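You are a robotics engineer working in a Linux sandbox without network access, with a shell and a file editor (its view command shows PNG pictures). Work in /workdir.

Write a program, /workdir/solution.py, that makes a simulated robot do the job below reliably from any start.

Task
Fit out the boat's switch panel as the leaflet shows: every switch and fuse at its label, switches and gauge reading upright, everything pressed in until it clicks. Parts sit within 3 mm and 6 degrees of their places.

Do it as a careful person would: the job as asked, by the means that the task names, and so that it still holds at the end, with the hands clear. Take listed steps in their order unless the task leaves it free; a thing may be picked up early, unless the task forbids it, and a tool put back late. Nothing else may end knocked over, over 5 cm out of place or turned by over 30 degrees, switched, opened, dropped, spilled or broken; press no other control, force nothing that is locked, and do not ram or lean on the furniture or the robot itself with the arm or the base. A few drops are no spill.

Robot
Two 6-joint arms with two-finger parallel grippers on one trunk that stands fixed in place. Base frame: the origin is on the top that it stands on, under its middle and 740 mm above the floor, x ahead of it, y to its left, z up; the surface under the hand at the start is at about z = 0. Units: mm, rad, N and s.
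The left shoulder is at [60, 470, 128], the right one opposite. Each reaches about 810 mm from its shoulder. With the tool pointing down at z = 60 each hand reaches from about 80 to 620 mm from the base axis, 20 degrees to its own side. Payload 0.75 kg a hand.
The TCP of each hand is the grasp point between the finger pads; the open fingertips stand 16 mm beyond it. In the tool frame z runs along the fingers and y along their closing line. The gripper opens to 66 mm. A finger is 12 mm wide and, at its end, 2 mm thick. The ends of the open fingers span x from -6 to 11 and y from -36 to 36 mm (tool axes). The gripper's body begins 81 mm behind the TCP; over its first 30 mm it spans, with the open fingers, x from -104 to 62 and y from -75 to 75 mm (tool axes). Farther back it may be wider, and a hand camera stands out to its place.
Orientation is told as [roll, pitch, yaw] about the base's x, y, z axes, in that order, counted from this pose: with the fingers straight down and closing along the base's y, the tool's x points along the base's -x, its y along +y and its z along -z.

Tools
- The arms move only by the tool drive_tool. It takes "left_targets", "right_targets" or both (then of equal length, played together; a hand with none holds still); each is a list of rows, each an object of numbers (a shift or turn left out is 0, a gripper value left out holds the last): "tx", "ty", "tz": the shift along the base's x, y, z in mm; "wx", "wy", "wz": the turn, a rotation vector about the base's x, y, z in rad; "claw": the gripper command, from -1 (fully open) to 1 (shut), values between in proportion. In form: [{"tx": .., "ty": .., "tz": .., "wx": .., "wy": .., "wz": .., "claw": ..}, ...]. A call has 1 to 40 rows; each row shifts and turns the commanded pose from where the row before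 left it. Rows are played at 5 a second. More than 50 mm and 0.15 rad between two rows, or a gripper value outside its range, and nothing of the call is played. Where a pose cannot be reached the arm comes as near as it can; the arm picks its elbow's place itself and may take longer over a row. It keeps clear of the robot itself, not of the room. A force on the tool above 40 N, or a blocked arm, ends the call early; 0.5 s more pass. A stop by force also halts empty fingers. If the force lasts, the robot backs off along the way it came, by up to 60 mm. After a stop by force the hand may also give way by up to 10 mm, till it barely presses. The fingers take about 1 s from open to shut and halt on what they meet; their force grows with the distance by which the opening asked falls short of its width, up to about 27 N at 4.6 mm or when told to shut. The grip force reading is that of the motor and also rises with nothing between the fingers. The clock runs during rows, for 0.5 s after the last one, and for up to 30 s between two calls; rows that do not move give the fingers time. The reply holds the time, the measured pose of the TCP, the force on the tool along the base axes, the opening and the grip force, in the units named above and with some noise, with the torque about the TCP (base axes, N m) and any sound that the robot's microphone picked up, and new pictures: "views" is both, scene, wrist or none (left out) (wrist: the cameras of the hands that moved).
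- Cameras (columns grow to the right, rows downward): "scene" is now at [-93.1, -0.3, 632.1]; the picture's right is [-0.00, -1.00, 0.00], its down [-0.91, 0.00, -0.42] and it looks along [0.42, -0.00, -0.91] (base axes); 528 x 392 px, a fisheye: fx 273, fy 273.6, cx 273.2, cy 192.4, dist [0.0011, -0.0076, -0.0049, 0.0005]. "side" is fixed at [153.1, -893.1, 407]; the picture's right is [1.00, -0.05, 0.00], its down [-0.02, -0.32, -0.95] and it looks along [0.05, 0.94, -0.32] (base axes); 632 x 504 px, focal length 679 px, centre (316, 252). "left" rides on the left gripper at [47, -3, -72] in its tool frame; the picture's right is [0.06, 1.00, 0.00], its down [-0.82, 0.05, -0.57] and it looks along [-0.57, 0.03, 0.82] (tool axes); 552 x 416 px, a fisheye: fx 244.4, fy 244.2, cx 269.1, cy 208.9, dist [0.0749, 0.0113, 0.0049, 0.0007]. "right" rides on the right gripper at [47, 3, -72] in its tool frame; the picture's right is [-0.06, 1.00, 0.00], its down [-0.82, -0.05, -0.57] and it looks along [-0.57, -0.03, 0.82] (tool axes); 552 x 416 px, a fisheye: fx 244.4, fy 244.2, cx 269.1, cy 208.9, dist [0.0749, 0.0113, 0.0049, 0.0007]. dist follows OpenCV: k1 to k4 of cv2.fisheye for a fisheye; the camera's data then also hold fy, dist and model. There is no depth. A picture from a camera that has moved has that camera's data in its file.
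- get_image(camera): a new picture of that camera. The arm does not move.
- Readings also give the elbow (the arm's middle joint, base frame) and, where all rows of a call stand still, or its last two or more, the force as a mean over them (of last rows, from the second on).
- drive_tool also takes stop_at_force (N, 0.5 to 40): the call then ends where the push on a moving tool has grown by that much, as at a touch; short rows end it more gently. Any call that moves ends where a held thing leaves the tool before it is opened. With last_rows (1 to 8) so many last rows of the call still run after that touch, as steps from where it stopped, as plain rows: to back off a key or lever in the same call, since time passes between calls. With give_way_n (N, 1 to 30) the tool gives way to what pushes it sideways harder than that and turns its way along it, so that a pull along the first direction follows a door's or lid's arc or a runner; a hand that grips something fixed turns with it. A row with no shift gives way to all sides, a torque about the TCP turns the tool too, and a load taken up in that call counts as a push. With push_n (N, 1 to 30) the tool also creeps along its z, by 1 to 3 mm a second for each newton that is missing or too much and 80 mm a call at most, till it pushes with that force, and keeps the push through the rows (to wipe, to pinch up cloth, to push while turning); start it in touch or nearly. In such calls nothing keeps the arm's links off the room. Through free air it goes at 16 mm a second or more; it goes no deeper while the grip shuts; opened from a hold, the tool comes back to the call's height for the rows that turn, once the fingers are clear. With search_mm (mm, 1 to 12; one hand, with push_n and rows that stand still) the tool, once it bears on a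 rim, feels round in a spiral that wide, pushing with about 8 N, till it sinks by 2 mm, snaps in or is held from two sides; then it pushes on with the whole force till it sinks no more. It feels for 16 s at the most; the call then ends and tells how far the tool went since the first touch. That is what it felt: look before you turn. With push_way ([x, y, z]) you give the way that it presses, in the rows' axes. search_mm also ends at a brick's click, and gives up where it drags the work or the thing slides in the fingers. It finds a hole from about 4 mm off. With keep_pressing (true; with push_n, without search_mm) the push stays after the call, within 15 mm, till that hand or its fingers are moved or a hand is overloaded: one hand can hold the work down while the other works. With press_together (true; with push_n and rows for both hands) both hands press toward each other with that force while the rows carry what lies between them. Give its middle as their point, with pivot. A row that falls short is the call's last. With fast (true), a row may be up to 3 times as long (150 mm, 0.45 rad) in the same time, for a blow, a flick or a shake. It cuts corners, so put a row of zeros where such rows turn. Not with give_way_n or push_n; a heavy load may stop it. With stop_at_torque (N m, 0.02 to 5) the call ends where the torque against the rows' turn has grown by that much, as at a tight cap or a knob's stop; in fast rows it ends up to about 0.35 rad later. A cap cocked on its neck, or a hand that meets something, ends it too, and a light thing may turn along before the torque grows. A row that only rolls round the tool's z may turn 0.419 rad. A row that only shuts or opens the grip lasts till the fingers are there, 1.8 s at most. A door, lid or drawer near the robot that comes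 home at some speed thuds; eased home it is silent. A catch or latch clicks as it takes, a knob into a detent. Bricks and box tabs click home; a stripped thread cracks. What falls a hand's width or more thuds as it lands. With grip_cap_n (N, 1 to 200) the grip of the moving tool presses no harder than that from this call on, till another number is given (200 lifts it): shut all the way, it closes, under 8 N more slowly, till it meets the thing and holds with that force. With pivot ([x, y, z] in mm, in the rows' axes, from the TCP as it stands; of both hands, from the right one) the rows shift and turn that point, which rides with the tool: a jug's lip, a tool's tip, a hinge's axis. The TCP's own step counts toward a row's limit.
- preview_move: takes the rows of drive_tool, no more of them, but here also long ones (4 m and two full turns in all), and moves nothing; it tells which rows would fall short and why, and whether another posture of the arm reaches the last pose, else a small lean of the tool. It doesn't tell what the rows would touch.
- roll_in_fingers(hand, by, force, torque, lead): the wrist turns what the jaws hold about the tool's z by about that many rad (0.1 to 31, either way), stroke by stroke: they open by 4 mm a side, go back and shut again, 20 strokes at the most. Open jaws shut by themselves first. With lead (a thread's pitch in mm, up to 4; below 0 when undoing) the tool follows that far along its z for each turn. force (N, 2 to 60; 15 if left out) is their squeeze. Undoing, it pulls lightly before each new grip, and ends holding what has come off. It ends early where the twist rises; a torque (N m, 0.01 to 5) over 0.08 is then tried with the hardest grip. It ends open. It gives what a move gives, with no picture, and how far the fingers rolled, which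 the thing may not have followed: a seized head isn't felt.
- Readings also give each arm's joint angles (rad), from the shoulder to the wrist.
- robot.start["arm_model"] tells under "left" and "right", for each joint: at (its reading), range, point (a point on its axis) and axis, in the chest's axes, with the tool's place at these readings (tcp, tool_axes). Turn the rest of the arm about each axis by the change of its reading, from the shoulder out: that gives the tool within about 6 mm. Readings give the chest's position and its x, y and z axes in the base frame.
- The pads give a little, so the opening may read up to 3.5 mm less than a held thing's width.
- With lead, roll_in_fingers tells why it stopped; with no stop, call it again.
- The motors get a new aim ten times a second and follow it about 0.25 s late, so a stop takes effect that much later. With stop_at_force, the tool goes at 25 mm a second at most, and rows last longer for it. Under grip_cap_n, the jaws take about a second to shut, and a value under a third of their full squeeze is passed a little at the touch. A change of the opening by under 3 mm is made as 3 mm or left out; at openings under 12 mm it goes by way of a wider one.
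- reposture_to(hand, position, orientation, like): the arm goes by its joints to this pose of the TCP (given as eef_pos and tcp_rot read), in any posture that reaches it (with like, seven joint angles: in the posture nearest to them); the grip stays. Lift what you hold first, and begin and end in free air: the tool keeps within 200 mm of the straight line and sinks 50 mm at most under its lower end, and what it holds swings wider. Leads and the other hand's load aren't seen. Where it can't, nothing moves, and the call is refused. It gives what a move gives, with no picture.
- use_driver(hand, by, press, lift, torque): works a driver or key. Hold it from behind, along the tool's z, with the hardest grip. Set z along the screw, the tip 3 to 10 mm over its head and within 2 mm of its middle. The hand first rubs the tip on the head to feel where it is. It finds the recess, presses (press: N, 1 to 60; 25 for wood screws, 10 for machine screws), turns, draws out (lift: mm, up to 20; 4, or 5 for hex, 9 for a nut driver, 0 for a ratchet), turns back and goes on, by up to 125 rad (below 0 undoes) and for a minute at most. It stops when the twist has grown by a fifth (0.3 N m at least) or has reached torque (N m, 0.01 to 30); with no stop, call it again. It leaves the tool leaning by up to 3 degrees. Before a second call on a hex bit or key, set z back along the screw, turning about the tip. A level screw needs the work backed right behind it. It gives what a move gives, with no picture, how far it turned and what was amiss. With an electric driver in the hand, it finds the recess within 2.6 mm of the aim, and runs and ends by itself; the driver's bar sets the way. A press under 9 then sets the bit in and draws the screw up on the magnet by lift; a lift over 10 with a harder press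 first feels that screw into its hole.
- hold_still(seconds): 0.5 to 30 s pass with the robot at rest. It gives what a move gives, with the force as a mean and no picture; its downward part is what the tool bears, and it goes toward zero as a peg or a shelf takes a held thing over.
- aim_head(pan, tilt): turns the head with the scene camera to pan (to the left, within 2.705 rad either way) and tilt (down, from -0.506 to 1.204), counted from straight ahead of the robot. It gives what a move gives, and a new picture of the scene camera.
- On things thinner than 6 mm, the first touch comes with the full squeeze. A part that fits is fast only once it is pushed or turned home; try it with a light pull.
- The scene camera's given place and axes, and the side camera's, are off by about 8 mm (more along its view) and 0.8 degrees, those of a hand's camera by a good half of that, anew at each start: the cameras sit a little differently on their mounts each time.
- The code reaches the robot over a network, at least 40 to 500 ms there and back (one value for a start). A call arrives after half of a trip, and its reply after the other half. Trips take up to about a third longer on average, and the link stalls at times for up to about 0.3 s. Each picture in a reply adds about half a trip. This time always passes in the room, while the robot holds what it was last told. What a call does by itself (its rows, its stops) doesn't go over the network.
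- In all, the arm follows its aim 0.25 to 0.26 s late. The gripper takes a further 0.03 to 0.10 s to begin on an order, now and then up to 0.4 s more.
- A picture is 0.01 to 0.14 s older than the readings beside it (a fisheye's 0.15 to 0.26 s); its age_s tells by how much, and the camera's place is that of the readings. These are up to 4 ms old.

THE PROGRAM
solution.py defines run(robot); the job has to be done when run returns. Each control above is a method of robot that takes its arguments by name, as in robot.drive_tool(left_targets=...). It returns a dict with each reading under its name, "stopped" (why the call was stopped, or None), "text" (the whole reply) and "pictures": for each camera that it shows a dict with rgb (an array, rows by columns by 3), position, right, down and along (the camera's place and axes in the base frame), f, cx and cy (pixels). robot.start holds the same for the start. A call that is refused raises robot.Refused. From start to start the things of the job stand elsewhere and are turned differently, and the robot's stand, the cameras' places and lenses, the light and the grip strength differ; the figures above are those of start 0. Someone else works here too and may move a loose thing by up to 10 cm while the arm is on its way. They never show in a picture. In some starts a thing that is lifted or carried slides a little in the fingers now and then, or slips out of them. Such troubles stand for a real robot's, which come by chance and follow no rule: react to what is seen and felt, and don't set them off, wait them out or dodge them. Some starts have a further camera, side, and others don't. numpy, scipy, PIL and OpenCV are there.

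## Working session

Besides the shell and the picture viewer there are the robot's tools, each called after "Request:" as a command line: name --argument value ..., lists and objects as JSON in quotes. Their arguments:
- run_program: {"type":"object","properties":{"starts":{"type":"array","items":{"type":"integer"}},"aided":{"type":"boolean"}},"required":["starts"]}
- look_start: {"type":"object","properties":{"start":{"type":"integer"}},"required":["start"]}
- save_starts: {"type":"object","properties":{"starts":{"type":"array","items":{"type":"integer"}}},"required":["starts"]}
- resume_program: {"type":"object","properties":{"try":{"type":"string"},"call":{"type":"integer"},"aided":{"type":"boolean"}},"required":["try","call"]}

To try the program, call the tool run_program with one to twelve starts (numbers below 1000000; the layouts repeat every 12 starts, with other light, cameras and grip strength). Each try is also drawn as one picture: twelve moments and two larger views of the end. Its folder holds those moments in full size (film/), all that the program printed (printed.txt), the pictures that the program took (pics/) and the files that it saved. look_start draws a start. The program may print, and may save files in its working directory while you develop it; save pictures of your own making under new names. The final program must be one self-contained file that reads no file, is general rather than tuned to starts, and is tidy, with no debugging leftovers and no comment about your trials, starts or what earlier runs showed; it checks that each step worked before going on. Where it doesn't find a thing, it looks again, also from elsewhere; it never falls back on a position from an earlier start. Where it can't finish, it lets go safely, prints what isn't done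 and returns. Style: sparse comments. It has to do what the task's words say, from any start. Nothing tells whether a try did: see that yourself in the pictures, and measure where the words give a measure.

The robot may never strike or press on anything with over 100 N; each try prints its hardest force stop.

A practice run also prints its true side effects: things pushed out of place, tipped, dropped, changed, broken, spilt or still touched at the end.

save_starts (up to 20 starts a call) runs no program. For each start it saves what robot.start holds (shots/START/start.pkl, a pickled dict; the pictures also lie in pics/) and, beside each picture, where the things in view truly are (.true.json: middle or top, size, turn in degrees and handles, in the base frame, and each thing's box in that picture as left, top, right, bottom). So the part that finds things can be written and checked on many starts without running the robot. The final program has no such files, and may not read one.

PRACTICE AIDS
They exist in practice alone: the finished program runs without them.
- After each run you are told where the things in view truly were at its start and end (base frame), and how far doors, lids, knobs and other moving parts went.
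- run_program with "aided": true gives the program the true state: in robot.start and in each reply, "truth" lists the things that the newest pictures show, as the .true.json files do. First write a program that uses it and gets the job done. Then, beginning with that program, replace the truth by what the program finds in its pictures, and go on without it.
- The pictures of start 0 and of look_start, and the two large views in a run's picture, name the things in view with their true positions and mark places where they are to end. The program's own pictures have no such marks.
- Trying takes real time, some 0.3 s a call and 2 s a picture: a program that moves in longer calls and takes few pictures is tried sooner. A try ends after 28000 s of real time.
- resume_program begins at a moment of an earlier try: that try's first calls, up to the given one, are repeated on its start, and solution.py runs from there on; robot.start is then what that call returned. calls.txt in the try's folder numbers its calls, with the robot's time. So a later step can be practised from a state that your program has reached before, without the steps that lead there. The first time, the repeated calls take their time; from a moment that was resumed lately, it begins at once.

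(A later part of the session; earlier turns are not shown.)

```bash
cd /workdir && cat src/i_eyes.py src/f_parts.py
```

```text
# ---------------------------------------------------------------- keeping track of the room

FOUND = 0.42  # the least rating of a thing that is really there


class Eyes:
    def __init__(self, robot, room, arms):
        self.robot, self.room, self.arms = robot, room, arms
        self.calibration, self.gains, self.last_seen = None, {}, None

    def view(self, arm, picture, with_load=True):
        riders = [arm.fingers()]
        if arm.part and with_load:
            riders.append((arm.part.solids, inverse(arm.mount) @ arm.hold))
        view = View(self.room, picture, arm.camera, riders, self.gains.get(arm, 1.0))
        self.gains[arm] = view.gain
        return view

    def overview(self, pan=0.0, tilt=1.2):
        """A view from the head, whose place the panel tells better than its mount does."""
        reply = self.robot.aim_head(pan=pan, tilt=tilt)
        picture = Picture(reply["pictures"]["scene"])
        keep("scene", None, None, reply, "scene", self.room)  #D
        if self.room.panel is None:
            return picture
        guess = inverse(picture.pose) @ self.room.panel
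        into = adjoint(inverse(guess))
        start = match_panel(picture, picture.pose, self.room.panel, 36, np.arange(-3, 3.1), 1.5)[1]
        fit = Fit(picture, PANEL, guess, into @ spread(8, 8, 16, 0.012, 0.012, 0.012) @ into.T,
                  self.room.scene(picture.pose)[1:], start=inverse(picture.pose) @ start)
        log("overview", fit.quality)  #D
        return View(self.room, picture, self.room.panel @ inverse(fit.pose) if fit.quality > 0.4 else picture.pose)

    def find_panel(self):
        for pan, tilt in ((0, 1.2), (0, 0.9), (0.6, 1.0), (-0.6, 1.0)):
            score, pose = find_panel(self.overview(pan, tilt))
            log("find panel", score)  #D
            if score > 0.55:
                self.room.panel, self.calibration = pose, Calibration(self.arms, pose)
                return
        raise Trouble("the panel is not to be seen")

    def find_leaflet(self):
        self.room.leaflet = None
        score, pose = find_leaflet(self.overview())
        log("leaflet", score, pose[:2, 3])  #D
        self.room.leaflet = pose if score > 0.35 else None

    def fit_mount(self, arm, picture):
        """The camera's place on the hand, from the fingers that it sees."""
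        guess, into = inverse(MOUNTS[arm.hand]), adjoint(MOUNTS[arm.hand])
        covariance = into @ spread(3.5, 3.5, 6, 0.006, 0.006, 0.006) @ into.T
        fits = [Fit(picture, finger_model(arm.opening), guess, covariance, up=-guess[:3, 2], reaches=(20, 10, 5, 3),
                    start=shift(x, y) @ guess) for x, y in ((0, 0), (6, 0), (-6, 0), (0, 6), (0, -6))]
        arm.mount = inverse(max(fits, key=lambda fit: fit.support).pose)

    def fit_panel(self, arm, picture):
        """Refines the calibration. Returns the panel's pose as it is seen from here, or None."""
        view, doubt = self.view(arm, picture), self.calibration.doubt(arm)
        guess, covariance, reaches = self.room.panel, 4 * doubt + spread(0.5, 0.5, 0.5, 0.003, 0.003, 0.003), (6, 3)
        if np.trace(doubt[:3, :3]) > 9:
            guess = match_panel(picture, arm.camera, guess, 40, np.arange(-9, 9.1, 1.5), 2.0, view.riders)[1]
            covariance, reaches = spread(8, 8, 8, 0.05, 0.05, 0.03), (14, 8, 4, 3)
        fit = Fit(picture, PANEL, inverse(arm.camera) @ guess, covariance, view.scene()[1:], None, TABLE, reaches)
        log("panel q %.2f sup %d" % (fit.quality, fit.support), vector_of(inverse(self.room.panel) @ arm.camera @ fit.pose) * DEG)  #D
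        keep("panel", arm, arm.part, arm.reply, arm.hand, self.room)  #D
        if fit.quality < 0.55 or fit.support < 70:
            return None
        self.calibration.add(arm, fit)
        before, self.room.panel = self.room.panel, self.calibration.panel
        for part in self.room.parts:
            if part.seated:
                part.pose = self.room.panel @ inverse(before) @ part.pose
        return arm.camera @ fit.pose

    def place(self, thing, pose):
        """Notes a thing's new pose; the stand and the fuses in it move as one."""
        stand, slotted = self.room.stand, self.room.slotted
        group = [each for each in self.room.loose() if each is stand or isinstance(each, Fuse) and slotted(each.pose)]
        if thing in group and (thing is stand or slotted(pose)):
            pose = pose @ turn(z=PI * (pose[:3, 0] @ thing.pose[:3, 0] < 0))
            move = pose @ inverse(thing.pose) if thing is stand else shift(*(pose - thing.pose)[:2, 3])
            for each in group:
                each.pose = move @ each.pose
        thing.pose = pose

    def search(self, view, things, toppled=True):
        """Looks for things all over a view; the best match claims its place first."""
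        for attempt in range(2):
            found = sorted(((*view.find(thing, toppled), thing) for thing in things), key=lambda each: -each[0])
            if found:  #D
                log("search", *["%s %.2f" % (t.name, q) for q, _, t in found])  #D
            things = []
            for score, pose, thing in found:
                if score > FOUND and view.rate(thing, pose) > FOUND:
                    self.place(thing, view.upright(thing, pose)[1] if view.riders else pose)
                elif score > FOUND:
                    things.append(thing)

    def survey(self, pan=0.0, tilt=1.2):
        """Brings the places of the loose things up to date by the head's camera."""
        view, stand = self.overview(pan, tilt), self.room.stand
        score, pose = view.find(stand)
        log("stand", score)  #D
        if score > 0.3 and (stand.pose is None or np.linalg.norm(pose[:3, 3] - stand.pose[:3, 3]) > 8):
            self.place(stand, pose)
        large = [part for part in self.room.parts if not part.seated and not isinstance(part, Fuse)]
        for part in large:
            if part.pose is not None and view.shows(part, part.pose) and view.track(part, part.pose)[0] < FOUND:
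                part.pose = None
        self.search(view, [part for part in large if part.pose is None])

    def refresh(self, view, part, thorough=False):
        """Measures a part anew from close by. Returns whether it was found."""
        score, pose = view.track(part, part.pose)
        if score < 0.55:  # where its colours deceive, its edges may still show it unmoved
            fit = view.fit(part, part.pose)
            score, pose = (0.55, view.camera @ fit.pose) if fit.quality > 0.6 else (score, pose)
        slotted = isinstance(part, Fuse) and self.room.slotted(part.pose)
        if not slotted and (score < 0.55 or thorough and (part.failures or not part.upright)):
            score, pose = best_of([(score, pose), view.find(part)])
        if thorough or score < 0.55:  #D
            log("pre" if thorough else "neighbour " + part.name, score, pose is not None and vector_of(inverse(part.pose) @ pose) * DEG)  #D
        found = pose is not None and score > FOUND - 0.12 * (np.linalg.norm(between(part.pose, pose)[:3]) < 6)
        if found:
            fallen = isinstance(part, Fuse) and abs(pose[2, 2]) < 0.5
            clear, turned = view.blades(pose) if fallen else view.upright(part, pose)
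            self.place(part, turned if clear > 0.3 else pose)
            if thorough and clear:  #D
                log("marks", clear, np.degrees(yaw_of(inverse(pose) @ turned)))  #D
        return found

    def refresh_around(self, view, point, without=None):
        for part in self.room.parts:
            if part is not without and part.pose is not None and not part.seated:
                if np.linalg.norm(apply(part.pose, part.centre) - point) < 95 and view.shows(part, part.pose):
                    self.refresh(view, part)

    def inspect(self, arm, picture, part):
        """Measures a part and its neighbours from close by; forgets its place if it is not there."""
        view, middle = self.view(arm, picture), apply(part.pose, part.centre)
        found = self.refresh(view, part, thorough=True)
        keep("pre", arm, part, arm.reply, arm.hand, self.room)  #D
        if not found:
            part.pose, self.last_seen = None, middle
            part.refuted.append(middle)
            raise Trouble(f"the {part.name} is not where it was")
        part.looks = Looks(view, part, inverse(view.camera) @ part.pose)
        self.refresh_around(view, apply(part.pose, part.centre), part)
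        self.search(view, [other for other in self.room.parts if other.pose is None and not isinstance(other, Fuse)])

    def fit_held(self, arm, picture, just_taken=False):
        """Measures how a part sits in the fingers. Returns whether it is as it was taken, or has only slid down."""
        part, view, to_camera = arm.part, self.view(arm, picture, with_load=False), inverse(arm.mount)
        down = -arm.pose[2, :3] * (1, 0, 1)

        def likeness(seen):
            return part.looks.likeness(picture, seen)

        def fit(hold, sigmas, reaches, x=0, z=0, pitch=0):
            into = adjoint(inverse(hold) @ shift(*PAD))
            start = to_camera @ shift(*PAD) @ shift(x, 0, z) @ turn(y=pitch) @ shift(*-PAD) @ hold
            return Fit(picture, part.solids, to_camera @ hold, into @ spread(*sigmas) @ into.T, view.scene(part),
                       view.up, TABLE, reaches, start)

        def merit(each):
            return np.log(each.support + 2) + 2.5 * likeness(each.pose)

        def show(tag, each):  #D
            log("  hold", tag, "q %.2f like %.2f merit %.2f" % (each.quality, likeness(each.pose), merit(each)), np.linalg.solve(adjoint(inverse(hold) @ shift(*PAD)), vector_of(inverse(to_camera @ hold) @ each.pose)) * DEG)  #D
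#D
        depth = max([0] if just_taken else [0, *np.arange(1, 9, 0.25)],
                    key=lambda s: likeness(to_camera @ shift(*s * down) @ arm.settled) - 0.12 * (s > 0))
        holds = [shift(*s * down) @ arm.settled for s in {0, depth}]
        tight = 1, 0.3, 0.4, 0.01, 0.02, 0.015 if part.round else 0.006
        firm, hold = max(((fit(each, tight, (8, 4, 3)), each) for each in holds), key=lambda each: merit(each[0]))
        show("firm" if not depth else ("NOT SLID %.1f" if np.allclose(hold, arm.settled) else "SLID %.1f") % depth, firm)  #D
        best, arm.settled, alike = firm, hold, likeness(firm.pose)
        if firm.quality < 0.5 or alike < 0.5:
            starts = itertools.product((0, 5, -5), (0, 5), (0, 0.25, -0.25, 0.5, -0.5))
            loose = max((fit(hold, (3, 0.5, 3, 0.02, 0.2, 0.03), (12, 6, 3), *start) for start in starts), key=merit)
            best = loose if merit(loose) > merit(firm) + 0.5 else firm
            show("loose" if best is firm else "LOOSE", loose)  #D
        clear, turned = view.upright(part, arm.camera @ best.pose)
        arm.hold = inverse(arm.pose) @ turned if clear > 0.3 else arm.mount @ best.pose
        keep("held", arm, arm.part, arm.reply, arm.hand, self.room)  #D
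        if just_taken or best is not firm or np.linalg.norm(between(hold, arm.hold)[3:]) > 1:
            arm.settled, part.looks = arm.hold, Looks(view, part, to_camera @ arm.hold)
        return best is firm and alike > 0.4

    def fit_seated(self, arm, picture, part):
        """Measures a part that should be in its seat. It is fitted when it has clicked and is seen in its place."""
        part.seated = True
        panel = self.fit_panel(arm, picture)
        view, panel = self.view(arm, picture), self.room.panel if panel is None else panel
        height, tilt, starts = (0.5, 0.01, [0]) if arm.clicked else (2, 0.05, [0, 3, 6])
        into = adjoint(shift(z=-part.depth))
        covariance = into @ spread(0.6, 0.6, height, tilt, tilt, 1e-4 if part.round else 0.04) @ into.T
        seat = panel @ min(part.seats(), key=lambda each: np.linalg.norm(between(panel @ each, part.pose)[3:]))
        guess, others = inverse(arm.camera) @ seat, view.scene(part)
        fit = max((Fit(picture, part.solids, guess, covariance, others, view.up, TABLE, start=guess @ shift(z=z))
                   for z in starts), key=lambda each: each.support)
        clear, pose = view.upright(part, arm.camera @ fit.pose)
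        offset = vector_of(inverse(seat) @ (pose if clear > 0.3 else arm.camera @ fit.pose))
        there = view.rate(part, pose) > 0.25 or fit.quality > 0.45
        log("  sits q %.2f rate %.2f marks %.2f" % (fit.quality, view.rate(part, pose), clear), offset * DEG)  #D
        part.pose = self.room.panel @ inverse(panel) @ seat @ pose_of(offset) if there else None
        part.seated = arm.clicked and there and np.linalg.norm(offset[:3]) < 3 and np.linalg.norm(offset[3:]) < 0.09
        keep("sits", arm, part, arm.reply, arm.hand, self.room)  #D
        log("  seated", part.seated, arm.clicked)  #D
        if not there:
            self.last_seen = seat[:3, 3]
            raise Trouble(f"the {part.name} is not in its seat")


# ---------------------------------------------------------------- the parts and the room around them

PAD = np.array([3.5, 0, 13])  # where the fingers grip, in the tool's frame
Grip = namedtuple("Grip", "pose width angle slant by_head by_corner", defaults=[False])


class Thing:
    """Something loose. Its frame lies under its middle, z up and y toward the top of its writing."""

    round = marked = dark_body = seated = False
    tilts = (turn(),)  # in which it can rest

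    def __init__(self, name, colour, solids):
        self.name, self.colour, self.solids, self.pose = name, colour, solids, None
        self.corners = np.vstack([solid.corners for solid in solids])
        self.size = np.ptp(self.corners, axis=0)
        self.centre = np.array([0, 0, self.size[2] / 2])
        self.radius = np.linalg.norm(self.corners - self.centre, axis=1).max()
        self.refuted = []  # places where a close look did not find it
        self.rests = [shift(*-apply(tilt, self.centre)[:2], -apply(tilt, self.corners)[:, 2].min()) @ tilt
                      for tilt in self.tilts]

    @property
    def upright(self):
        return self.pose[2, 2] > 0.9

    def seats(self):
        """The poses on the panel that count as its place."""
        return []

    def block(self):
        return self.pose @ shift(*self.centre), self.size / 2, self.size[0] / 2 * self.round


class Part(Thing):
    head = body = ()  # widths across y and x, and the height that the fingertips go to
    depth = 0.0  # above its seat where it starts to enter
    lean = 0.0  # on entering
    span = 0.0  # between the fingertips that press on its top

    def __init__(self, name, colour, solids, seat):
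        super().__init__(name, colour, solids)
        self.seat, self.grips, self.looks = shift(*seat), [], None
        self.plan, self.failures = None, []  # the last plan for it, and those that went wrong
        for (*widths, tip), way, most in ((self.head, 1, 12), (self.body, -1, 18)):
            for k, slant in itertools.product(range(0, 24, 1 if self.round else 6), np.arange(-most, most + 1) / 10):
                height = tip + way * (5.3 * abs(np.sin(slant)) + 3 * np.cos(slant))
                pad = turn(z=k * PI / 12) @ shift(z=height) @ turn(y=PI * (way < 0) - slant)
                self.grips.append(Grip(pad @ DOWN @ shift(*-PAD), widths[k % 12 > 0], k * PI / 12, slant, way > 0))

    def seats(self):
        return [self.seat @ turn(z=k * PI / 12) for k in range(24 if self.round and not self.marked else 1)]


class Switch(Part):
    head, body = (39, 22.2, 26.5), (35.6, 20, 14)
    depth, span, marked, dark_body = 21.5, 13, True, True
    tilts = turn(), turn(y=1.48), turn(x=1.38), turn(y=PI)


class Fuse(Part):
    head, body, depth = (5.2, 19.2, 12), (5.2, 19.2, 15), 7.0
    tilts = turn(), turn(x=PI / 2), turn(y=PI / 2), turn(y=PI)

    def __init__(self, *args):
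        super().__init__(*args)
        # One that lies flat is taken by its ends, with the corners of the fingertips.
        for angle, side, slant in itertools.product((PI / 2, -PI / 2), (1, -1), (0.6, 0.7, 0.8, 0.9, 1.2, 1.5)):
            pad = shift(0.6 * side, 0, 15.5) @ turn(y=-side * slant) @ shift(-5.4 * side, 0, 3)
            self.grips.append(Grip(turn(z=angle) @ pad @ DOWN @ shift(*-PAD), 19.2, angle, side * slant, True, True))

    def seats(self):
        return [self.seat, self.seat @ turn(z=PI)]


class Gauge(Part):
    head, body = (35.5, 35.5, 27), (28.1, 28.1, 15)
    depth, lean, span, round, marked, dark_body = 24.0, 0.1, 26, True, True, True
    tilts = turn(), turn(y=1.41), turn(y=PI)


class Outlet(Part):
    head, body = (35.9, 35.9, 32), (28.3, 28.3, 15)
    depth, lean, span, round = 30.0, 0.1, 26, True
    tilts = turn(), turn(y=1.445), turn(y=PI)


class Cap(Part):
    head, body = (13.3, 13.3, 13), (19.3, 19.3, 6)
    depth, lean, round = 7.8, 0.1, True
    tilts = turn(), turn(y=0.97), turn(y=2.17), turn(y=PI)


def leaflet_steps():
    """The parts with their seats on the panel, step by step."""
    return [[Switch(f"{name} switch", rgb, switch_model(rgb), (x, 10, -20))
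             for (name, rgb), x in zip(SWITCHES.items(), COLUMNS)],
            [Fuse(f"{name} fuse", rgb, fuse_model(rgb), (x, -32, 1)) for (name, rgb), x in zip(FUSES.items(), COLUMNS)],
            [Gauge("gauge", DIAL, gauge_model(), (107, 29, -24))],
            [Outlet("outlet", SOCKET, outlet_model(), (107, -29, -30))],
            [Cap("dust cap", RUBBER, cap_model(RUBBER), (107, -29, 0.8))]]


def hand_points(opening):
    """Points on the gripper's skin, in the tool's frame."""
    points = []
    for t, side in itertools.product((0, 0.05, 0.1, 0.16, 0.23, 0.3, 0.4, 0.5, 0.65, 0.8, 1), (1, -1)):
        xs, z = np.linspace(-1.6 - 27 * t, 9.1 + 16 * t, 5), 16 - 72 * t
        points += [(x, side * (opening / 2 + 1.5 + 35 * t), z) for x in xs]
        points += [(x, side * (opening / 2 + 7 * t), z) for x in xs[::4]]
    for xs, ys, zs in (((-36, 36, 4), (-79, 79, 9), (-78, -112)), ((40, 66, 2), (-16, 16, 3), (-66, -95)),
                       ((-108, -50, 4), (-30, 30, 3), (-81, -160)), ((-35, 35, 2), (-35, 35, 2), (-160, -230))):
        points += itertools.product(np.linspace(*xs), np.linspace(*ys), zs)
    return np.array(points)


def corner_distance(a, b):
    return np.hypot(np.maximum(a, 0), np.maximum(b, 0)) + np.minimum(np.maximum(a, b), 0)


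class Room:
    """Where everything is, as far as it has been seen."""

    def __init__(self, shoulders):
        self.steps, self.shoulders = leaflet_steps(), np.array(shoulders)
        self.parts = [part for step in self.steps for part in step]
        self.stand = Thing("fuse stand", WOOD, [box(180, 50, 0, 14, WOOD)])
        self.panel = self.leaflet = None

    def loose(self, without=None):
        return [thing for thing in (self.stand, *self.parts) if thing.pose is not None and thing is not without]

    def floor(self, point, without=None, margin=0):
        """The height of what a thing would lie on there; infinite where the robot stands."""
        if np.hypot(*point[:2]) < 50 or np.linalg.norm(self.shoulders[:, :2] - point[:2], axis=1).min() < 115:
            return np.inf
        stand = self.stand.pose if self.stand is not without else None
        for pose, half, z in ((self.panel, (146, 60), PLATE_Z), (stand, (90, 25), 14)):
            if pose is not None and np.all(np.abs(apply(inverse(pose), point)[:2]) - half < margin):
                return z
        return 0

    def slotted(self, pose):
        """Whether a fuse in this pose stands in the stand."""
        return pose[2, 2] > 0.9 and abs(pose[2, 3] - 7) < 4

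    def in_seat(self, part, pose):
        """Whether a part in this pose stands in its seat, if not yet all the way down."""
        limits = 2, 2, 7, 0.15, 0.15, 0.15 if part.round and not part.marked else 0.08
        return any(np.all(np.abs(vector_of(inverse(self.panel @ seat) @ pose)) < limits) for seat in part.seats())

    def blocks(self, without=None):
        """Obstacles as pose, half size and corner radius."""
        blocks = [(shift(z=-51), (2000, 2000, 50), 0),
                  (np.eye(4), (52, 52, 100), 52), (turn(y=-0.26), (40, 40, 700), 40),
                  (self.panel @ shift(z=-24), (148.5, 60, 24), 0), (self.panel @ shift(z=-45), (160, 64, 3), 0),
                  (self.panel @ shift(-29, -32, 5), (98, 6.6, 5), 0)]
        blocks += [(shift(x, y), (r, r, z), r) for x, y, _ in self.shoulders for r, z in ((86, 210), (110, 22))]
        if self.leaflet is not None:
            blocks.append((self.leaflet @ LEANING @ shift(0, 148, -60), (220, 160, 70), 0))
        return blocks + [thing.block() for thing in self.loose(without)]

    def gaps(self, poses, points, without=None, limit=16):
        """For each pose and obstacle, how near the points come to it."""
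        poses, blocks = np.asarray(poses), self.blocks(without)
        cloud = points @ poses[:, :3, :3].transpose(0, 2, 1) + poses[:, None, :3, 3]
        low, high, gaps = cloud.min(0), cloud.max(0), np.full((len(poses), len(blocks)), float(limit))
        for k, (pose, half, corner) in enumerate(blocks):
            extent = np.abs(pose[:3, :3]) @ half + limit
            near = np.all((low < pose[:3, 3] + extent) & (high > pose[:3, 3] - extent), 1)
            if near.any():
                out = np.abs((cloud[:, near] - pose[:3, 3]) @ pose[:3, :3]) - half + (corner, corner, 0)
                side = corner_distance(out[..., 0], out[..., 1]) - corner
                gaps[:, k] = np.minimum(corner_distance(side, out[..., 2]).min(1), limit)
        return gaps

    def scene(self, camera, without=None):
        """What a camera should see, the panel first."""
        known = [(PANEL, self.panel), (LEAFLET, self.leaflet), (POLE, turn())]
        known += [(ARM_FOOT, shift(x, y)) for x, y, _ in self.shoulders]
        known += [(thing.solids, thing.pose) for thing in self.loose(without)]
        return [(solids, inverse(camera) @ pose) for solids, pose in known if pose is not None]
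```

Request:
run_program --starts '[600,601,602,603,604,605,606,607,608,609,610,611]'

```text
start 600: the program ran to its end; ended at 1005 s after 610 calls; force stops 0; side effects: none; picture: runs/055_start600/film.png
truly, at the start (base frame, mm): red rocker switch middle [89.0, 114.0, 18.0], turned -53.0 degrees; white rocker switch middle [100.0, 169.0, 18.0], turned -85.0 degrees; blue rocker switch middle [118.0, 238.0, 18.0], turned -56.0 degrees; green rocker switch middle [321.0, 84.0, 18.0], turned -105.0 degrees; yellow rocker switch middle [329.0, 135.0, 18.0], turned -108.0 degrees; orange fuse middle [214.0, -266.0, 17.0], turned -94.0 degrees; purple fuse middle [281.0, -271.0, 17.0], turned -94.0 degrees; red fuse middle [146.0, -262.0, 17.0], turned -94.0 degrees; yellow fuse middle [248.0, -269.0, 17.0], turned -94.0 degrees; blue fuse middle [180.0, -264.0, 17.0], turned -94.0 degrees; volt gauge middle [164.0, -344.0, 17.0], turned -104.0 degrees; power outlet middle [223.0, -339.0, 20.0], turned -101.0 degrees; rubber dust cap middle [336.0, -349.0, 12.0], turned -66.0 degrees; fuse stand middle [214.0, -266.0, 7.0], turned -4.0 degrees; switch panel leaflet middle [488.0, -34.0, 133.0], turned -96.0 degrees
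truly, at the end (base frame, mm): red rocker switch middle [225.0, 72.0, 46.0], turned -90.0 degrees; white rocker switch middle [225.0, 30.0, 46.0], turned -90.0 degrees; blue rocker switch middle [225.0, -12.0, 46.0], turned -90.0 degrees; green rocker switch middle [225.0, -54.0, 46.0], turned -90.0 degrees; yellow rocker switch middle [225.0, -96.0, 46.0], turned -90.0 degrees; orange fuse middle [183.0, 72.0, 59.0], turned -90.0 degrees; purple fuse middle [183.0, 30.0, 59.0], turned -90.0 degrees; red fuse middle [183.0, -12.0, 59.0], turned -90.0 degrees; yellow fuse middle [183.0, -54.0, 60.0], turned -90.0 degrees; blue fuse middle [183.0, -96.0, 59.0], turned -91.0 degrees; volt gauge middle [244.0, -148.0, 41.0], turned -90.0 degrees; power outlet middle [186.0, -148.0, 38.0], turned 124.0 degrees; rubber dust cap middle [186.0, -148.0, 61.0], turned 130.0 degrees; fuse stand middle [215.0, -265.0, 7.0], turned -4.0 degrees; motor rotor middle [235.0, -840.0, 50.0], turned -80.0 degrees
The panel is fitted out.

start 601: the program ran to its end; ended at 947 s after 588 calls; force stops 0; side effects: none; picture: runs/055_start601/film.png
truly, at the start (base frame, mm): red rocker switch middle [134.0, 267.0, 18.0], turned -124.0 degrees; white rocker switch middle [40.0, 123.0, 18.0], turned -74.0 degrees; blue rocker switch middle [241.0, 224.0, 18.0], turned -105.0 degrees; green rocker switch middle [215.0, 166.0, 18.0], turned -108.0 degrees; yellow rocker switch middle [316.0, 211.0, 18.0], turned -112.0 degrees; orange fuse middle [197.0, -246.0, 17.0], turned -96.0 degrees; purple fuse middle [265.0, -253.0, 17.0], turned -96.0 degrees; red fuse middle [129.0, -239.0, 17.0], turned -96.0 degrees; yellow fuse middle [231.0, -250.0,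 17.0], turned -96.0 degrees; blue fuse middle [163.0, -243.0, 17.0], turned -96.0 degrees; volt gauge middle [46.0, -306.0, 17.0], turned -98.0 degrees; power outlet middle [162.0, -354.0, 20.0], turned -84.0 degrees; rubber dust cap middle [246.0, -346.0, 12.0], turned -97.0 degrees; switch panel leaflet middle [486.0, -136.0, 133.0], turned -74.0 degrees; fuse stand middle [197.0, -246.0, 7.0], turned -6.0 degrees
truly, at the end (base frame, mm): red rocker switch middle [225.0, 72.0, 46.0], turned -90.0 degrees; white rocker switch middle [225.0, 30.0, 46.0], turned -91.0 degrees; blue rocker switch middle [225.0, -12.0, 46.0], turned -90.0 degrees; green rocker switch middle [225.0, -54.0, 46.0], turned -90.0 degrees; yellow rocker switch middle [225.0, -96.0, 46.0], turned -90.0 degrees; orange fuse middle [183.0, 72.0, 59.0], turned -90.0 degrees; purple fuse middle [183.0, 30.0, 59.0], turned -89.0 degrees; red fuse middle [183.0, -12.0, 59.0], turned -90.0 degrees; yellow fuse middle [183.0, -54.0, 59.0], turned -90.0 degrees; blue fuse middle [183.0, -96.0, 59.0], turned -89.0 degrees; volt gauge middle [244.0, -148.0, 41.0], turned -90.0 degrees; power outlet middle [186.0, -148.0, 38.0], turned 65.0 degrees; rubber dust cap middle [186.0, -148.0, 61.0], turned 174.0 degrees; fuse stand middle [200.0, -246.0, 7.0], turned -7.0 degrees; switch panel leaflet middle [486.0, -136.0, 133.0], turned -74.0 degrees; motor rotor middle [235.0, -840.0, 50.0], turned -80.0 degrees
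The panel is fitted out.

start 602: the program ran to its end; ended at 1166 s after 590 calls; force stops 0; side effects: none; picture: runs/055_start602/film.png
truly, at the start (base frame, mm): red rocker switch middle [162.0, 300.0, 18.0], turned -124.0 degrees; white rocker switch middle [90.0, 181.0, 18.0], turned -69.0 degrees; blue rocker switch middle [169.0, 203.0, 18.0], turned -62.0 degrees; green rocker switch middle [357.0, 109.0, 18.0], turned -88.0 degrees; yellow rocker switch middle [300.0, 186.0, 18.0], turned -94.0 degrees; orange fuse middle [347.0, -171.0, 17.0], turned -76.0 degrees; purple fuse middle [413.0, -155.0, 17.0], turned -76.0 degrees; red fuse middle [281.0, -188.0, 17.0], turned -76.0 degrees; yellow fuse middle [380.0, -163.0, 17.0], turned -76.0 degrees; blue fuse middle [314.0, -180.0, 17.0], turned -76.0 degrees; volt gauge middle [195.0, -316.0, 17.0], turned -107.0 degrees; power outlet middle [174.0, -234.0, 20.0], turned -122.0 degrees; rubber dust cap middle [437.0, -301.0, 12.0], turned -60.0 degrees; fuse stand middle [347.0, -172.0, 7.0], turned 14.0 degrees; switch panel leaflet middle [601.0, 56.0, 133.0], turned -93.0 degrees
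truly, at the end (base frame, mm): red rocker switch middle [275.0, 122.0, 46.0], turned -90.0 degrees; white rocker switch middle [275.0, 80.0, 46.0], turned -90.0 degrees; blue rocker switch middle [275.0, 38.0, 46.0], turned -90.0 degrees; green rocker switch middle [275.0, -4.0, 46.0], turned -90.0 degrees; yellow rocker switch middle [275.0, -46.0, 46.0], turned -90.0 degrees; orange fuse middle [233.0, 122.0, 59.0], turned -90.0 degrees; purple fuse middle [233.0, 80.0, 59.0], turned -90.0 degrees; red fuse middle [233.0, 38.0, 59.0], turned -91.0 degrees; yellow fuse middle [233.0, -4.0, 59.0], turned -90.0 degrees; blue fuse middle [233.0, -46.0, 59.0], turned -90.0 degrees; volt gauge middle [294.0, -98.0, 41.0], turned -90.0 degrees; power outlet middle [236.0, -98.0, 38.0], turned 143.0 degrees; rubber dust cap middle [236.0, -98.0, 61.0], turned 152.0 degrees; fuse stand middle [350.0, -171.0, 7.0], turned 14.0 degrees; motor rotor middle [285.0, -790.0, 50.0], turned -80.0 degrees; rotor holder middle [285.0, -820.0, 10.0], turned -90.0 degrees
The panel is fitted out.

start 603: the program ran to its end; ended at 869 s after 568 calls; force stops 0; side effects: none; picture: runs/055_start603/film.png
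truly, at the start (base frame, mm): red rocker switch middle [35.0, 196.0, 18.0], turned -93.0 degrees; white rocker switch middle [-3.0, 147.0, 18.0], turned -69.0 degrees; blue rocker switch middle [143.0, 278.0, 18.0], turned -93.0 degrees; green rocker switch middle [118.0, 223.0, 18.0], turned -86.0 degrees; yellow rocker switch middle [273.0, 129.0, 18.0], turned -113.0 degrees; orange fuse middle [189.0, -191.0, 17.0], turned -93.0 degrees; purple fuse middle [257.0, -194.0, 17.0], turned -93.0 degrees; red fuse middle [121.0, -188.0, 17.0], turned -93.0 degrees; yellow fuse middle [223.0, -192.0, 17.0], turned -93.0 degrees; blue fuse middle [155.0, -189.0, 17.0], turned -93.0 degrees; volt gauge middle [46.0, -222.0, 17.0], turned -58.0 degrees; power outlet middle [100.0, -312.0, 20.0], turned -78.0 degrees; rubber dust cap middle [260.0, -280.0, 12.0], turned -87.0 degrees; switch panel leaflet middle [467.0, -39.0, 133.0], turned -90.0 degrees; fuse stand middle [189.0, -191.0, 7.0], turned -3.0 degrees
truly, at the end (base frame, mm): red rocker switch middle [175.0, 122.0, 46.0], turned -90.0 degrees; white rocker switch middle [175.0, 80.0, 46.0], turned -90.0 degrees; blue rocker switch middle [175.0, 38.0, 46.0], turned -90.0 degrees; green rocker switch middle [175.0, -4.0, 46.0], turned -90.0 degrees; yellow rocker switch middle [175.0, -46.0, 46.0], turned -90.0 degrees; orange fuse middle [133.0, 122.0, 59.0], turned -90.0 degrees; purple fuse middle [133.0, 80.0, 59.0], turned -90.0 degrees; red fuse middle [133.0, 38.0, 59.0], turned -90.0 degrees; yellow fuse middle [133.0, -4.0, 59.0], turned -90.0 degrees; blue fuse middle [133.0, -46.0, 59.0], turned -90.0 degrees; volt gauge middle [194.0, -98.0, 41.0], turned -90.0 degrees; power outlet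 middle [136.0, -98.0, 38.0], turned 57.0 degrees; rubber dust cap middle [136.0, -98.0, 61.0], turned 76.0 degrees; fuse stand middle [187.0, -190.0, 7.0], turned -2.0 degrees; motor rotor middle [185.0, -790.0, 50.0], turned -80.0 degrees; rotor holder middle [185.0, -820.0, 10.0], turned -90.0 degrees
The panel is fitted out.

start 604: the program ran to its end; ended at 1311 s after 700 calls; force stops 0; side effects: none; picture: runs/055_start604/film.png
truly, at the start (base frame, mm): red rocker switch middle [62.0, 230.0, 18.0], turned -123.0 degrees; white rocker switch middle [73.0, 99.0, 18.0], turned -129.0 degrees; blue rocker switch middle [301.0, 117.0, 18.0], turned -80.0 degrees; green rocker switch middle [204.0, 139.0, 18.0], turned -85.0 degrees; yellow rocker switch middle [384.0, 163.0, 18.0], turned -98.0 degrees; orange fuse middle [275.0, -236.0, 17.0], turned -93.0 degrees; purple fuse middle [343.0, -239.0, 17.0], turned -93.0 degrees; red fuse middle [207.0, -232.0, 17.0], turned -93.0 degrees; yellow fuse middle [309.0, -237.0, 17.0], turned -93.0 degrees; blue fuse middle [241.0, -234.0, 17.0], turned -93.0 degrees; volt gauge middle [42.0, -247.0, 17.0], turned -49.0 degrees; power outlet middle [156.0, -345.0, 17.0], turned -51.0 degrees; rubber dust cap middle [415.0, -318.0, 12.0], turned -99.0 degrees; fuse stand middle [275.0, -236.0, 7.0], turned -3.0 degrees; switch panel leaflet middle [545.0, 29.0, 133.0], turned -96.0 degrees
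truly, at the end (base frame, mm): red rocker switch middle [225.0, 72.0, 46.0], turned -90.0 degrees; white rocker switch middle [225.0, 30.0, 46.0], turned -90.0 degrees; blue rocker switch middle [225.0, -12.0, 46.0], turned -90.0 degrees; green rocker switch middle [225.0, -54.0, 46.0], turned -90.0 degrees; yellow rocker switch middle [225.0, -96.0, 46.0], turned -90.0 degrees; orange fuse middle [183.0, 72.0, 59.0], turned -90.0 degrees; purple fuse middle [183.0, 30.0, 59.0], turned -90.0 degrees; red fuse middle [183.0, -12.0, 59.0], turned -90.0 degrees; yellow fuse middle [183.0, -54.0, 59.0], turned -90.0 degrees; blue fuse middle [183.0, -96.0, 59.0], turned -90.0 degrees; volt gauge middle [244.0, -148.0, 41.0], turned -90.0 degrees; power outlet middle [186.0, -148.0, 38.0], turned 120.0 degrees; rubber dust cap middle [186.0, -148.0, 61.0], turned 67.0 degrees; fuse stand middle [277.0, -234.0, 7.0], turned -2.0 degrees; motor rotor middle [235.0, -840.0, 50.0], turned -80.0 degrees
The panel is fitted out.

start 605: the program ran to its end; ended at 1315 s after 673 calls; force stops 0; side effects: none; picture: runs/055_start605/film.png
truly, at the start (base frame, mm): red rocker switch middle [47.0, 262.0, 18.0], turned -85.0 degrees; white rocker switch middle [0.0, 216.0, 18.0], turned -99.0 degrees; blue rocker switch middle [156.0, 317.0, 18.0], turned -88.0 degrees; green rocker switch middle [118.0, 211.0, 18.0], turned -113.0 degrees; yellow rocker switch middle [304.0, 216.0, 18.0], turned -74.0 degrees; orange fuse middle [158.0, -201.0, 17.0], turned -90.0 degrees; purple fuse middle [226.0, -201.0, 17.0], turned -90.0 degrees; red fuse middle [90.0, -201.0, 17.0], turned -90.0 degrees; yellow fuse middle [192.0, -201.0, 17.0],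 turned -90.0 degrees; blue fuse middle [124.0, -201.0, 17.0], turned -90.0 degrees; volt gauge middle [-6.0, -164.0, 17.0], turned -116.0 degrees; power outlet middle [84.0, -320.0, 20.0], turned -96.0 degrees; rubber dust cap middle [204.0, -306.0, 12.0], turned -117.0 degrees; switch panel leaflet middle [448.0, -77.0, 133.0], turned -80.0 degrees; fuse stand middle [158.0, -201.0, 7.0], turned 0.0 degrees
truly, at the end (base frame, mm): red rocker switch middle [175.0, 122.0, 46.0], turned -90.0 degrees; white rocker switch middle [175.0, 80.0, 46.0], turned -90.0 degrees; blue rocker switch middle [175.0, 38.0, 46.0], turned -90.0 degrees; green rocker switch middle [175.0, -4.0, 46.0], turned -90.0 degrees; yellow rocker switch middle [175.0, -46.0, 46.0], turned -90.0 degrees; orange fuse middle [133.0, 122.0, 59.0], turned -90.0 degrees; purple fuse middle [133.0, 80.0, 59.0], turned -90.0 degrees; red fuse middle [133.0, 38.0, 59.0], turned -90.0 degrees; yellow fuse middle [133.0, -4.0, 59.0], turned -90.0 degrees; blue fuse middle [133.0, -46.0, 59.0], turned -90.0 degrees; volt gauge middle [194.0, -98.0, 41.0], turned -90.0 degrees; power outlet middle [136.0, -98.0, 38.0], turned 86.0 degrees; rubber dust cap middle [136.0, -98.0, 61.0], turned 91.0 degrees; fuse stand middle [156.0, -201.0, 7.0], turned 0.0 degrees; motor rotor middle [185.0, -790.0, 50.0], turned -80.0 degrees; switch panel leaflet middle [448.0, -77.0, 133.0], turned -80.0 degrees
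The panel is fitted out.

start 606: the program ran to its end; ended at 868 s after 574 calls; force stops 0; side effects: none; picture: runs/055_start606/film.png
truly, at the start (base frame, mm): red rocker switch middle [291.0, -181.0, 18.0], turned 69.0 degrees; white rocker switch middle [214.0, -262.0, 18.0], turned 69.0 degrees; blue rocker switch middle [67.0, -305.0, 18.0], turned 83.0 degrees; green rocker switch middle [220.0, -199.0, 18.0], turned 110.0 degrees; yellow rocker switch middle [3.0, -138.0, 18.0], turned 111.0 degrees; orange fuse middle [221.0, 201.0, 17.0], turned 82.0 degrees; purple fuse middle [154.0, 210.0, 17.0], turned 82.0 degrees; red fuse middle [289.0, 192.0, 17.0], turned 82.0 degrees; yellow fuse middle [188.0, 206.0, 17.0], turned 82.0 degrees; blue fuse middle [255.0, 196.0, 17.0], turned 82.0 degrees; volt gauge middle [78.0, 225.0, 17.0], turned 135.0 degrees; power outlet middle [163.0, 285.0, 20.0], turned 61.0 degrees; rubber dust cap middle [10.0, 252.0, 12.0], turned 60.0 degrees; fuse stand middle [221.0, 201.0, 7.0], turned 172.0 degrees
truly, at the end (base frame, mm): red rocker switch middle [125.0, -122.0, 46.0], turned 90.0 degrees; white rocker switch middle [125.0, -80.0, 46.0], turned 90.0 degrees; blue rocker switch middle [125.0, -38.0, 46.0], turned 90.0 degrees; green rocker switch middle [125.0, 4.0, 46.0], turned 90.0 degrees; yellow rocker switch middle [125.0, 46.0, 46.0], turned 90.0 degrees; orange fuse middle [167.0, -122.0, 59.0], turned 90.0 degrees; purple fuse middle [167.0, -80.0, 59.0], turned 90.0 degrees; red fuse middle [167.0, -38.0, 59.0], turned 91.0 degrees; yellow fuse middle [167.0, 4.0, 59.0], turned 90.0 degrees; blue fuse middle [167.0, 46.0, 59.0], turned 90.0 degrees; volt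 gauge middle [106.0, 98.0, 41.0], turned 91.0 degrees; power outlet middle [164.0, 98.0, 38.0], turned -149.0 degrees; rubber dust cap middle [164.0, 98.0, 61.0], turned 46.0 degrees; fuse stand middle [222.0, 200.0, 7.0], turned 173.0 degrees; motor rotor middle [115.0, 790.0, 50.0], turned 100.0 degrees
The panel is fitted out.

start 607: the program ran to its end; ended at 1043 s after 677 calls; force stops 0; side effects: none; picture: runs/055_start607/film.png
truly, at the start (base frame, mm): red rocker switch middle [43.0, 233.0, 18.0], turned -108.0 degrees; white rocker switch middle [134.0, 162.0, 18.0], turned -94.0 degrees; blue rocker switch middle [320.0, 93.0, 18.0], turned -101.0 degrees; green rocker switch middle [319.0, 40.0, 18.0], turned -55.0 degrees; yellow rocker switch middle [261.0, 218.0, 18.0], turned -79.0 degrees; orange fuse middle [210.0, -258.0, 17.0], turned -85.0 degrees; purple fuse middle [278.0, -252.0, 17.0], turned -85.0 degrees; red fuse middle [142.0, -263.0, 17.0], turned -85.0 degrees; yellow fuse middle [244.0, -255.0, 17.0], turned -85.0 degrees; blue fuse middle [176.0, -260.0, 17.0], turned -85.0 degrees; volt gauge middle [54.0, -236.0, 17.0], turned -112.0 degrees; power outlet middle [209.0, -327.0, 20.0], turned -84.0 degrees; rubber dust cap middle [275.0, -387.0, 12.0], turned -98.0 degrees; fuse stand middle [210.0, -258.0, 7.0], turned 5.0 degrees; switch panel leaflet middle [504.0, -170.0, 133.0], turned -103.0 degrees
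truly, at the end (base frame, mm): red rocker switch middle [225.0, 72.0, 46.0], turned -90.0 degrees; white rocker switch middle [225.0, 30.0, 46.0], turned -90.0 degrees; blue rocker switch middle [225.0, -12.0, 46.0], turned -90.0 degrees; green rocker switch middle [225.0, -54.0, 46.0], turned -90.0 degrees; yellow rocker switch middle [225.0, -96.0, 46.0], turned -90.0 degrees; orange fuse middle [183.0, 72.0, 59.0], turned -90.0 degrees; purple fuse middle [183.0, 30.0, 59.0], turned -90.0 degrees; red fuse middle [183.0, -12.0, 59.0], turned -91.0 degrees; yellow fuse middle [183.0, -54.0, 59.0], turned -90.0 degrees; blue fuse middle [183.0, -96.0, 59.0], turned -90.0 degrees; volt gauge middle [244.0, -148.0, 41.0], turned -91.0 degrees; power outlet middle [186.0, -148.0, 38.0], turned -56.0 degrees; rubber dust cap middle [186.0, -148.0, 61.0], turned -55.0 degrees; fuse stand middle [210.0, -257.0, 7.0], turned 5.0 degrees; switch panel leaflet middle [504.0, -170.0, 133.0], turned -103.0 degrees; motor rotor middle [235.0, -840.0, 50.0], turned -80.0 degrees
Trying again: the outlet sits askew in the fingers.
The panel is fitted out.

start 608: the program ran to its end; ended at 913 s after 573 calls; force stops 0; side effects: none; picture: runs/055_start608/film.png
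truly, at the start (base frame, mm): red rocker switch middle [24.0, 207.0, 18.0], turned -68.0 degrees; white rocker switch middle [23.0, 146.0, 18.0], turned -94.0 degrees; blue rocker switch middle [107.0, 245.0, 18.0], turned -109.0 degrees; green rocker switch middle [185.0, 216.0, 18.0], turned -108.0 degrees; yellow rocker switch middle [294.0, 97.0, 18.0], turned -57.0 degrees; orange fuse middle [207.0, -195.0, 17.0], turned -99.0 degrees; purple fuse middle [274.0, -206.0, 17.0], turned -99.0 degrees; red fuse middle [140.0, -184.0, 17.0], turned -99.0 degrees; yellow fuse middle [240.0, -200.0, 17.0], turned -99.0 degrees; blue fuse middle [173.0, -189.0, 17.0], turned -99.0 degrees; volt gauge middle [61.0, -169.0, 17.0], turned -70.0 degrees; power outlet middle [54.0, -269.0, 20.0], turned -62.0 degrees; rubber dust cap middle [136.0, -333.0, 12.0], turned -95.0 degrees; switch panel leaflet middle [497.0, -37.0, 133.0], turned -97.0 degrees; fuse stand middle [207.0, -195.0, 7.0], turned -9.0 degrees
truly, at the end (base frame, mm): red rocker switch middle [175.0, 122.0, 46.0], turned -90.0 degrees; white rocker switch middle [175.0, 80.0, 46.0], turned -90.0 degrees; blue rocker switch middle [175.0, 38.0, 46.0], turned -90.0 degrees; green rocker switch middle [175.0, -4.0, 46.0], turned -90.0 degrees; yellow rocker switch middle [175.0, -46.0, 46.0], turned -90.0 degrees; orange fuse middle [133.0, 122.0, 59.0], turned -90.0 degrees; purple fuse middle [133.0, 80.0, 59.0], turned -91.0 degrees; red fuse middle [133.0, 38.0, 59.0], turned -90.0 degrees; yellow fuse middle [133.0, -4.0, 59.0], turned -90.0 degrees; blue fuse middle [133.0, -46.0, 59.0], turned -90.0 degrees; volt gauge middle [194.0, -98.0, 41.0], turned -91.0 degrees; power outlet middle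 [136.0, -98.0, 38.0], turned 73.0 degrees; rubber dust cap middle [136.0, -98.0, 61.0], turned 54.0 degrees; fuse stand middle [205.0, -194.0, 7.0], turned -10.0 degrees; motor rotor middle [185.0, -790.0, 50.0], turned -80.0 degrees; rotor holder middle [185.0, -820.0, 10.0], turned -90.0 degrees
The panel is fitted out.

start 609: the program ran to its end; ended at 1121 s after 708 calls; force stops 0; side effects: none; picture: runs/055_start609/film.png
truly, at the start (base frame, mm): red rocker switch middle [190.0, -283.0, 18.0], turned 91.0 degrees; white rocker switch middle [305.0, -112.0, 18.0], turned 109.0 degrees; blue rocker switch middle [180.0, -233.0, 18.0], turned 122.0 degrees; green rocker switch middle [229.0, -107.0, 18.0], turned 103.0 degrees; yellow rocker switch middle [87.0, -226.0, 18.0], turned 63.0 degrees; orange fuse middle [174.0, 188.0, 17.0], turned 96.0 degrees; purple fuse middle [106.0, 181.0, 17.0], turned 96.0 degrees; red fuse middle [241.0, 195.0, 17.0], turned 96.0 degrees; yellow fuse middle [140.0, 185.0, 17.0], turned 96.0 degrees; blue fuse middle [208.0, 192.0, 17.0], turned 96.0 degrees; volt gauge middle [200.0, 267.0, 17.0], turned 64.0 degrees; power outlet middle [-5.0, 226.0, 20.0], turned 124.0 degrees; rubber dust cap middle [85.0, 267.0, 12.0], turned 70.0 degrees; fuse stand middle [174.0, 188.0, 7.0], turned -174.0 degrees
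truly, at the end (base frame, mm): red rocker switch middle [125.0, -122.0, 46.0], turned 90.0 degrees; white rocker switch middle [125.0, -80.0, 46.0], turned 89.0 degrees; blue rocker switch middle [125.0, -38.0, 46.0], turned 90.0 degrees; green rocker switch middle [125.0, 4.0, 46.0], turned 90.0 degrees; yellow rocker switch middle [125.0, 46.0, 46.0], turned 90.0 degrees; orange fuse middle [167.0, -122.0, 59.0], turned 89.0 degrees; purple fuse middle [167.0, -80.0, 59.0], turned 90.0 degrees; red fuse middle [167.0, -38.0, 59.0], turned 90.0 degrees; yellow fuse middle [167.0, 4.0, 59.0], turned 90.0 degrees; blue fuse middle [167.0, 46.0, 59.0], turned 90.0 degrees; volt gauge middle [106.0, 98.0, 41.0], turned 92.0 degrees; power outlet middle [164.0, 98.0, 38.0], turned 123.0 degrees; rubber dust cap middle [164.0, 98.0, 61.0], turned -140.0 degrees; fuse stand middle [176.0, 188.0, 7.0], turned -175.0 degrees; motor rotor middle [115.0, 790.0, 50.0], turned 100.0 degrees
Trying again: the gauge sits askew in the fingers.
The panel is fitted out.

start 610: the program crashed; ended at 981 s after 653 calls; force stops 0; side effects: none; picture: runs/055_start610/film.png
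truly, at the start (base frame, mm): red rocker switch middle [69.0, 167.0, 18.0], turned -110.0 degrees; white rocker switch middle [175.0, 201.0, 18.0], turned -71.0 degrees; blue rocker switch middle [300.0, 231.0, 18.0], turned -90.0 degrees; green rocker switch middle [245.0, 152.0, 18.0], turned -60.0 degrees; yellow rocker switch middle [312.0, 129.0, 18.0], turned -121.0 degrees; orange fuse middle [143.0, -234.0, 17.0], turned -99.0 degrees; purple fuse middle [210.0, -244.0, 17.0], turned -99.0 degrees; red fuse middle [76.0, -223.0, 17.0], turned -99.0 degrees; yellow fuse middle [177.0, -239.0, 17.0], turned -99.0 degrees; blue fuse middle [109.0, -229.0, 17.0], turned -99.0 degrees; volt gauge middle [173.0, -336.0, 17.0], turned -75.0 degrees; power outlet middle [299.0, -260.0, 20.0], turned -114.0 degrees; rubber dust cap middle [312.0, -347.0, 12.0], turned -104.0 degrees; switch panel leaflet middle [513.0, -105.0, 133.0], turned -79.0 degrees; fuse stand middle [143.0, -234.0, 7.0], turned -9.0 degrees
truly, at the end (base frame, mm): red rocker switch middle [225.0, 72.0, 46.0], turned -90.0 degrees; white rocker switch middle [225.0, 30.0, 46.0], turned -90.0 degrees; blue rocker switch middle [225.0, -12.0, 46.0], turned -90.0 degrees; green rocker switch middle [225.0, -54.0, 46.0], turned -90.0 degrees; yellow rocker switch middle [225.0, -96.0, 46.0], turned -90.0 degrees; orange fuse middle [183.0, 72.0, 59.0], turned -90.0 degrees; purple fuse middle [210.0, -244.0, 17.0], turned -99.0 degrees; red fuse middle [76.0, -223.0, 17.0], turned -99.0 degrees; yellow fuse middle [177.0, -239.0, 17.0], turned -99.0 degrees; blue fuse middle [110.0, -228.0, 17.0], turned -99.0 degrees; volt gauge middle [173.0, -336.0, 17.0], turned -75.0 degrees; power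 outlet middle [299.0, -260.0, 20.0], turned -114.0 degrees; rubber dust cap middle [312.0, -347.0, 12.0], turned -104.0 degrees; fuse stand middle [143.0, -234.0, 7.0], turned -9.0 degrees; switch panel leaflet middle [513.0, -105.0, 133.0], turned -79.0 degrees
Trying again: the orange fuse jams.
Trying again: the orange fuse jams.
Traceback (most recent call last):
  File "solution.py", line 1928, in run
    job.fit(part)
    ~~~~~~~^^^^^^
  File "solution.py", line 1899, in fit
    self.take(part)
    ~~~~~~~~~^^^^^^
  File "solution.py", line 1791, in take
    self.travel(arm, shift(z=height) @ part.pose @ plan.grip.pose, plan.opening)
    ~~~~~~~~~~~^^^^^^^^^^^^^^^^^^^^^^^^^^^^^^^^^^^^^^^^^^^^^^^^^^^^^^^^^^^^^^^^^
  File "solution.py", line 1720, in travel
    self.travel(arm.other, arm.other.home)
    ~~~~~~~~~~~^^^^^^^^^^^^^^^^^^^^^^^^^^^
  File "solution.py", line 1720, in travel
    self.travel(arm.other, arm.other.home)
    ~~~~~~~~~~~^^^^^^^^^^^^^^^^^^^^^^^^^^^
  File "solution.py", line 1720, in travel
    self.travel(arm.other, arm.other.home)
    ~~~~~~~~~~~^^^^^^^^^^^^^^^^^^^^^^^^^^^
  File "solution.py", line 1719, in travel
    if not arm.other.parked():
           ~~~~~~~~~~~~~~~~^^
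  File "solution.py", line 606, in parked
    return np.linalg.norm(self.pose[:3, 3] - self.home[:3, 3]) < 45
                          ^^^^^^^^^
  File "solution.py", line 599, in pose
    return self.links.tool(self.angles + self.offsets)
           ~~~~~~~~~~~~~~~^^^^^^^^^^^^^^^^^^^^^^^^^^^^
  File "solution.py", line 516, in tool
    return self.frames(q)[-1]
           ~~~~~~~~~~~^^^
  File "solution.py", line 508, in frames
    waist = frame(None, self.shoulder) @ turn(z=q[0])
                                         ~~~~^^^^^^^^
  File "solution.py", line 39, in turn
    return frame(cv2.Rodrigues(np.array([x, y, z], float))[0])
  File "solution.py", line 27, in frame
    m = np.eye(4)
RecursionError: maximum recursion depth exceeded

start 611: the program ran to its end; ended at 1151 s after 598 calls; force stops 0; side effects: none; picture: runs/055_start611/film.png
truly, at the start (base frame, mm): red rocker switch middle [49.0, 226.0, 18.0], turned -94.0 degrees; white rocker switch middle [162.0, 168.0, 18.0], turned -107.0 degrees; blue rocker switch middle [309.0, 226.0, 18.0], turned -124.0 degrees; green rocker switch middle [320.0, 76.0, 18.0], turned -89.0 degrees; yellow rocker switch middle [407.0, 134.0, 18.0], turned -85.0 degrees; orange fuse middle [217.0, -239.0, 17.0], turned -95.0 degrees; purple fuse middle [285.0, -246.0, 17.0], turned -95.0 degrees; red fuse middle [150.0, -233.0, 17.0], turned -95.0 degrees; yellow fuse middle [251.0, -243.0, 17.0], turned -95.0 degrees; blue fuse middle [183.0, -236.0, 17.0], turned -95.0 degrees; volt gauge middle [131.0, -325.0, 17.0], turned -65.0 degrees; power outlet middle [210.0, -378.0, 20.0], turned -95.0 degrees; rubber dust cap middle [321.0, -307.0, 12.0], turned -106.0 degrees; fuse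 stand middle [217.0, -239.0, 7.0], turned -5.0 degrees; switch panel leaflet middle [510.0, -170.0, 133.0], turned -104.0 degrees
truly, at the end (base frame, mm): red rocker switch middle [225.0, 72.0, 46.0], turned -90.0 degrees; white rocker switch middle [225.0, 30.0, 46.0], turned -90.0 degrees; blue rocker switch middle [225.0, -12.0, 46.0], turned -90.0 degrees; green rocker switch middle [225.0, -54.0, 46.0], turned -90.0 degrees; yellow rocker switch middle [225.0, -96.0, 46.0], turned -90.0 degrees; orange fuse middle [183.0, 72.0, 59.0], turned -90.0 degrees; purple fuse middle [183.0, 30.0, 59.0], turned -90.0 degrees; red fuse middle [183.0, -12.0, 59.0], turned -90.0 degrees; yellow fuse middle [183.0, -54.0, 59.0], turned -90.0 degrees; blue fuse middle [183.0, -96.0, 59.0], turned -90.0 degrees; volt gauge middle [244.0, -148.0, 41.0], turned -92.0 degrees; power outlet middle [186.0, -148.0, 38.0], turned 93.0 degrees; rubber dust cap middle [186.0, -148.0, 61.0], turned -121.0 degrees; fuse stand middle [213.0, -239.0, 7.0], turned -5.0 degrees; switch panel leaflet middle [510.0, -170.0, 133.0], turned -104.0 degrees; motor rotor middle [235.0, -840.0, 50.0], turned -80.0 degrees
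The panel is fitted out.
```

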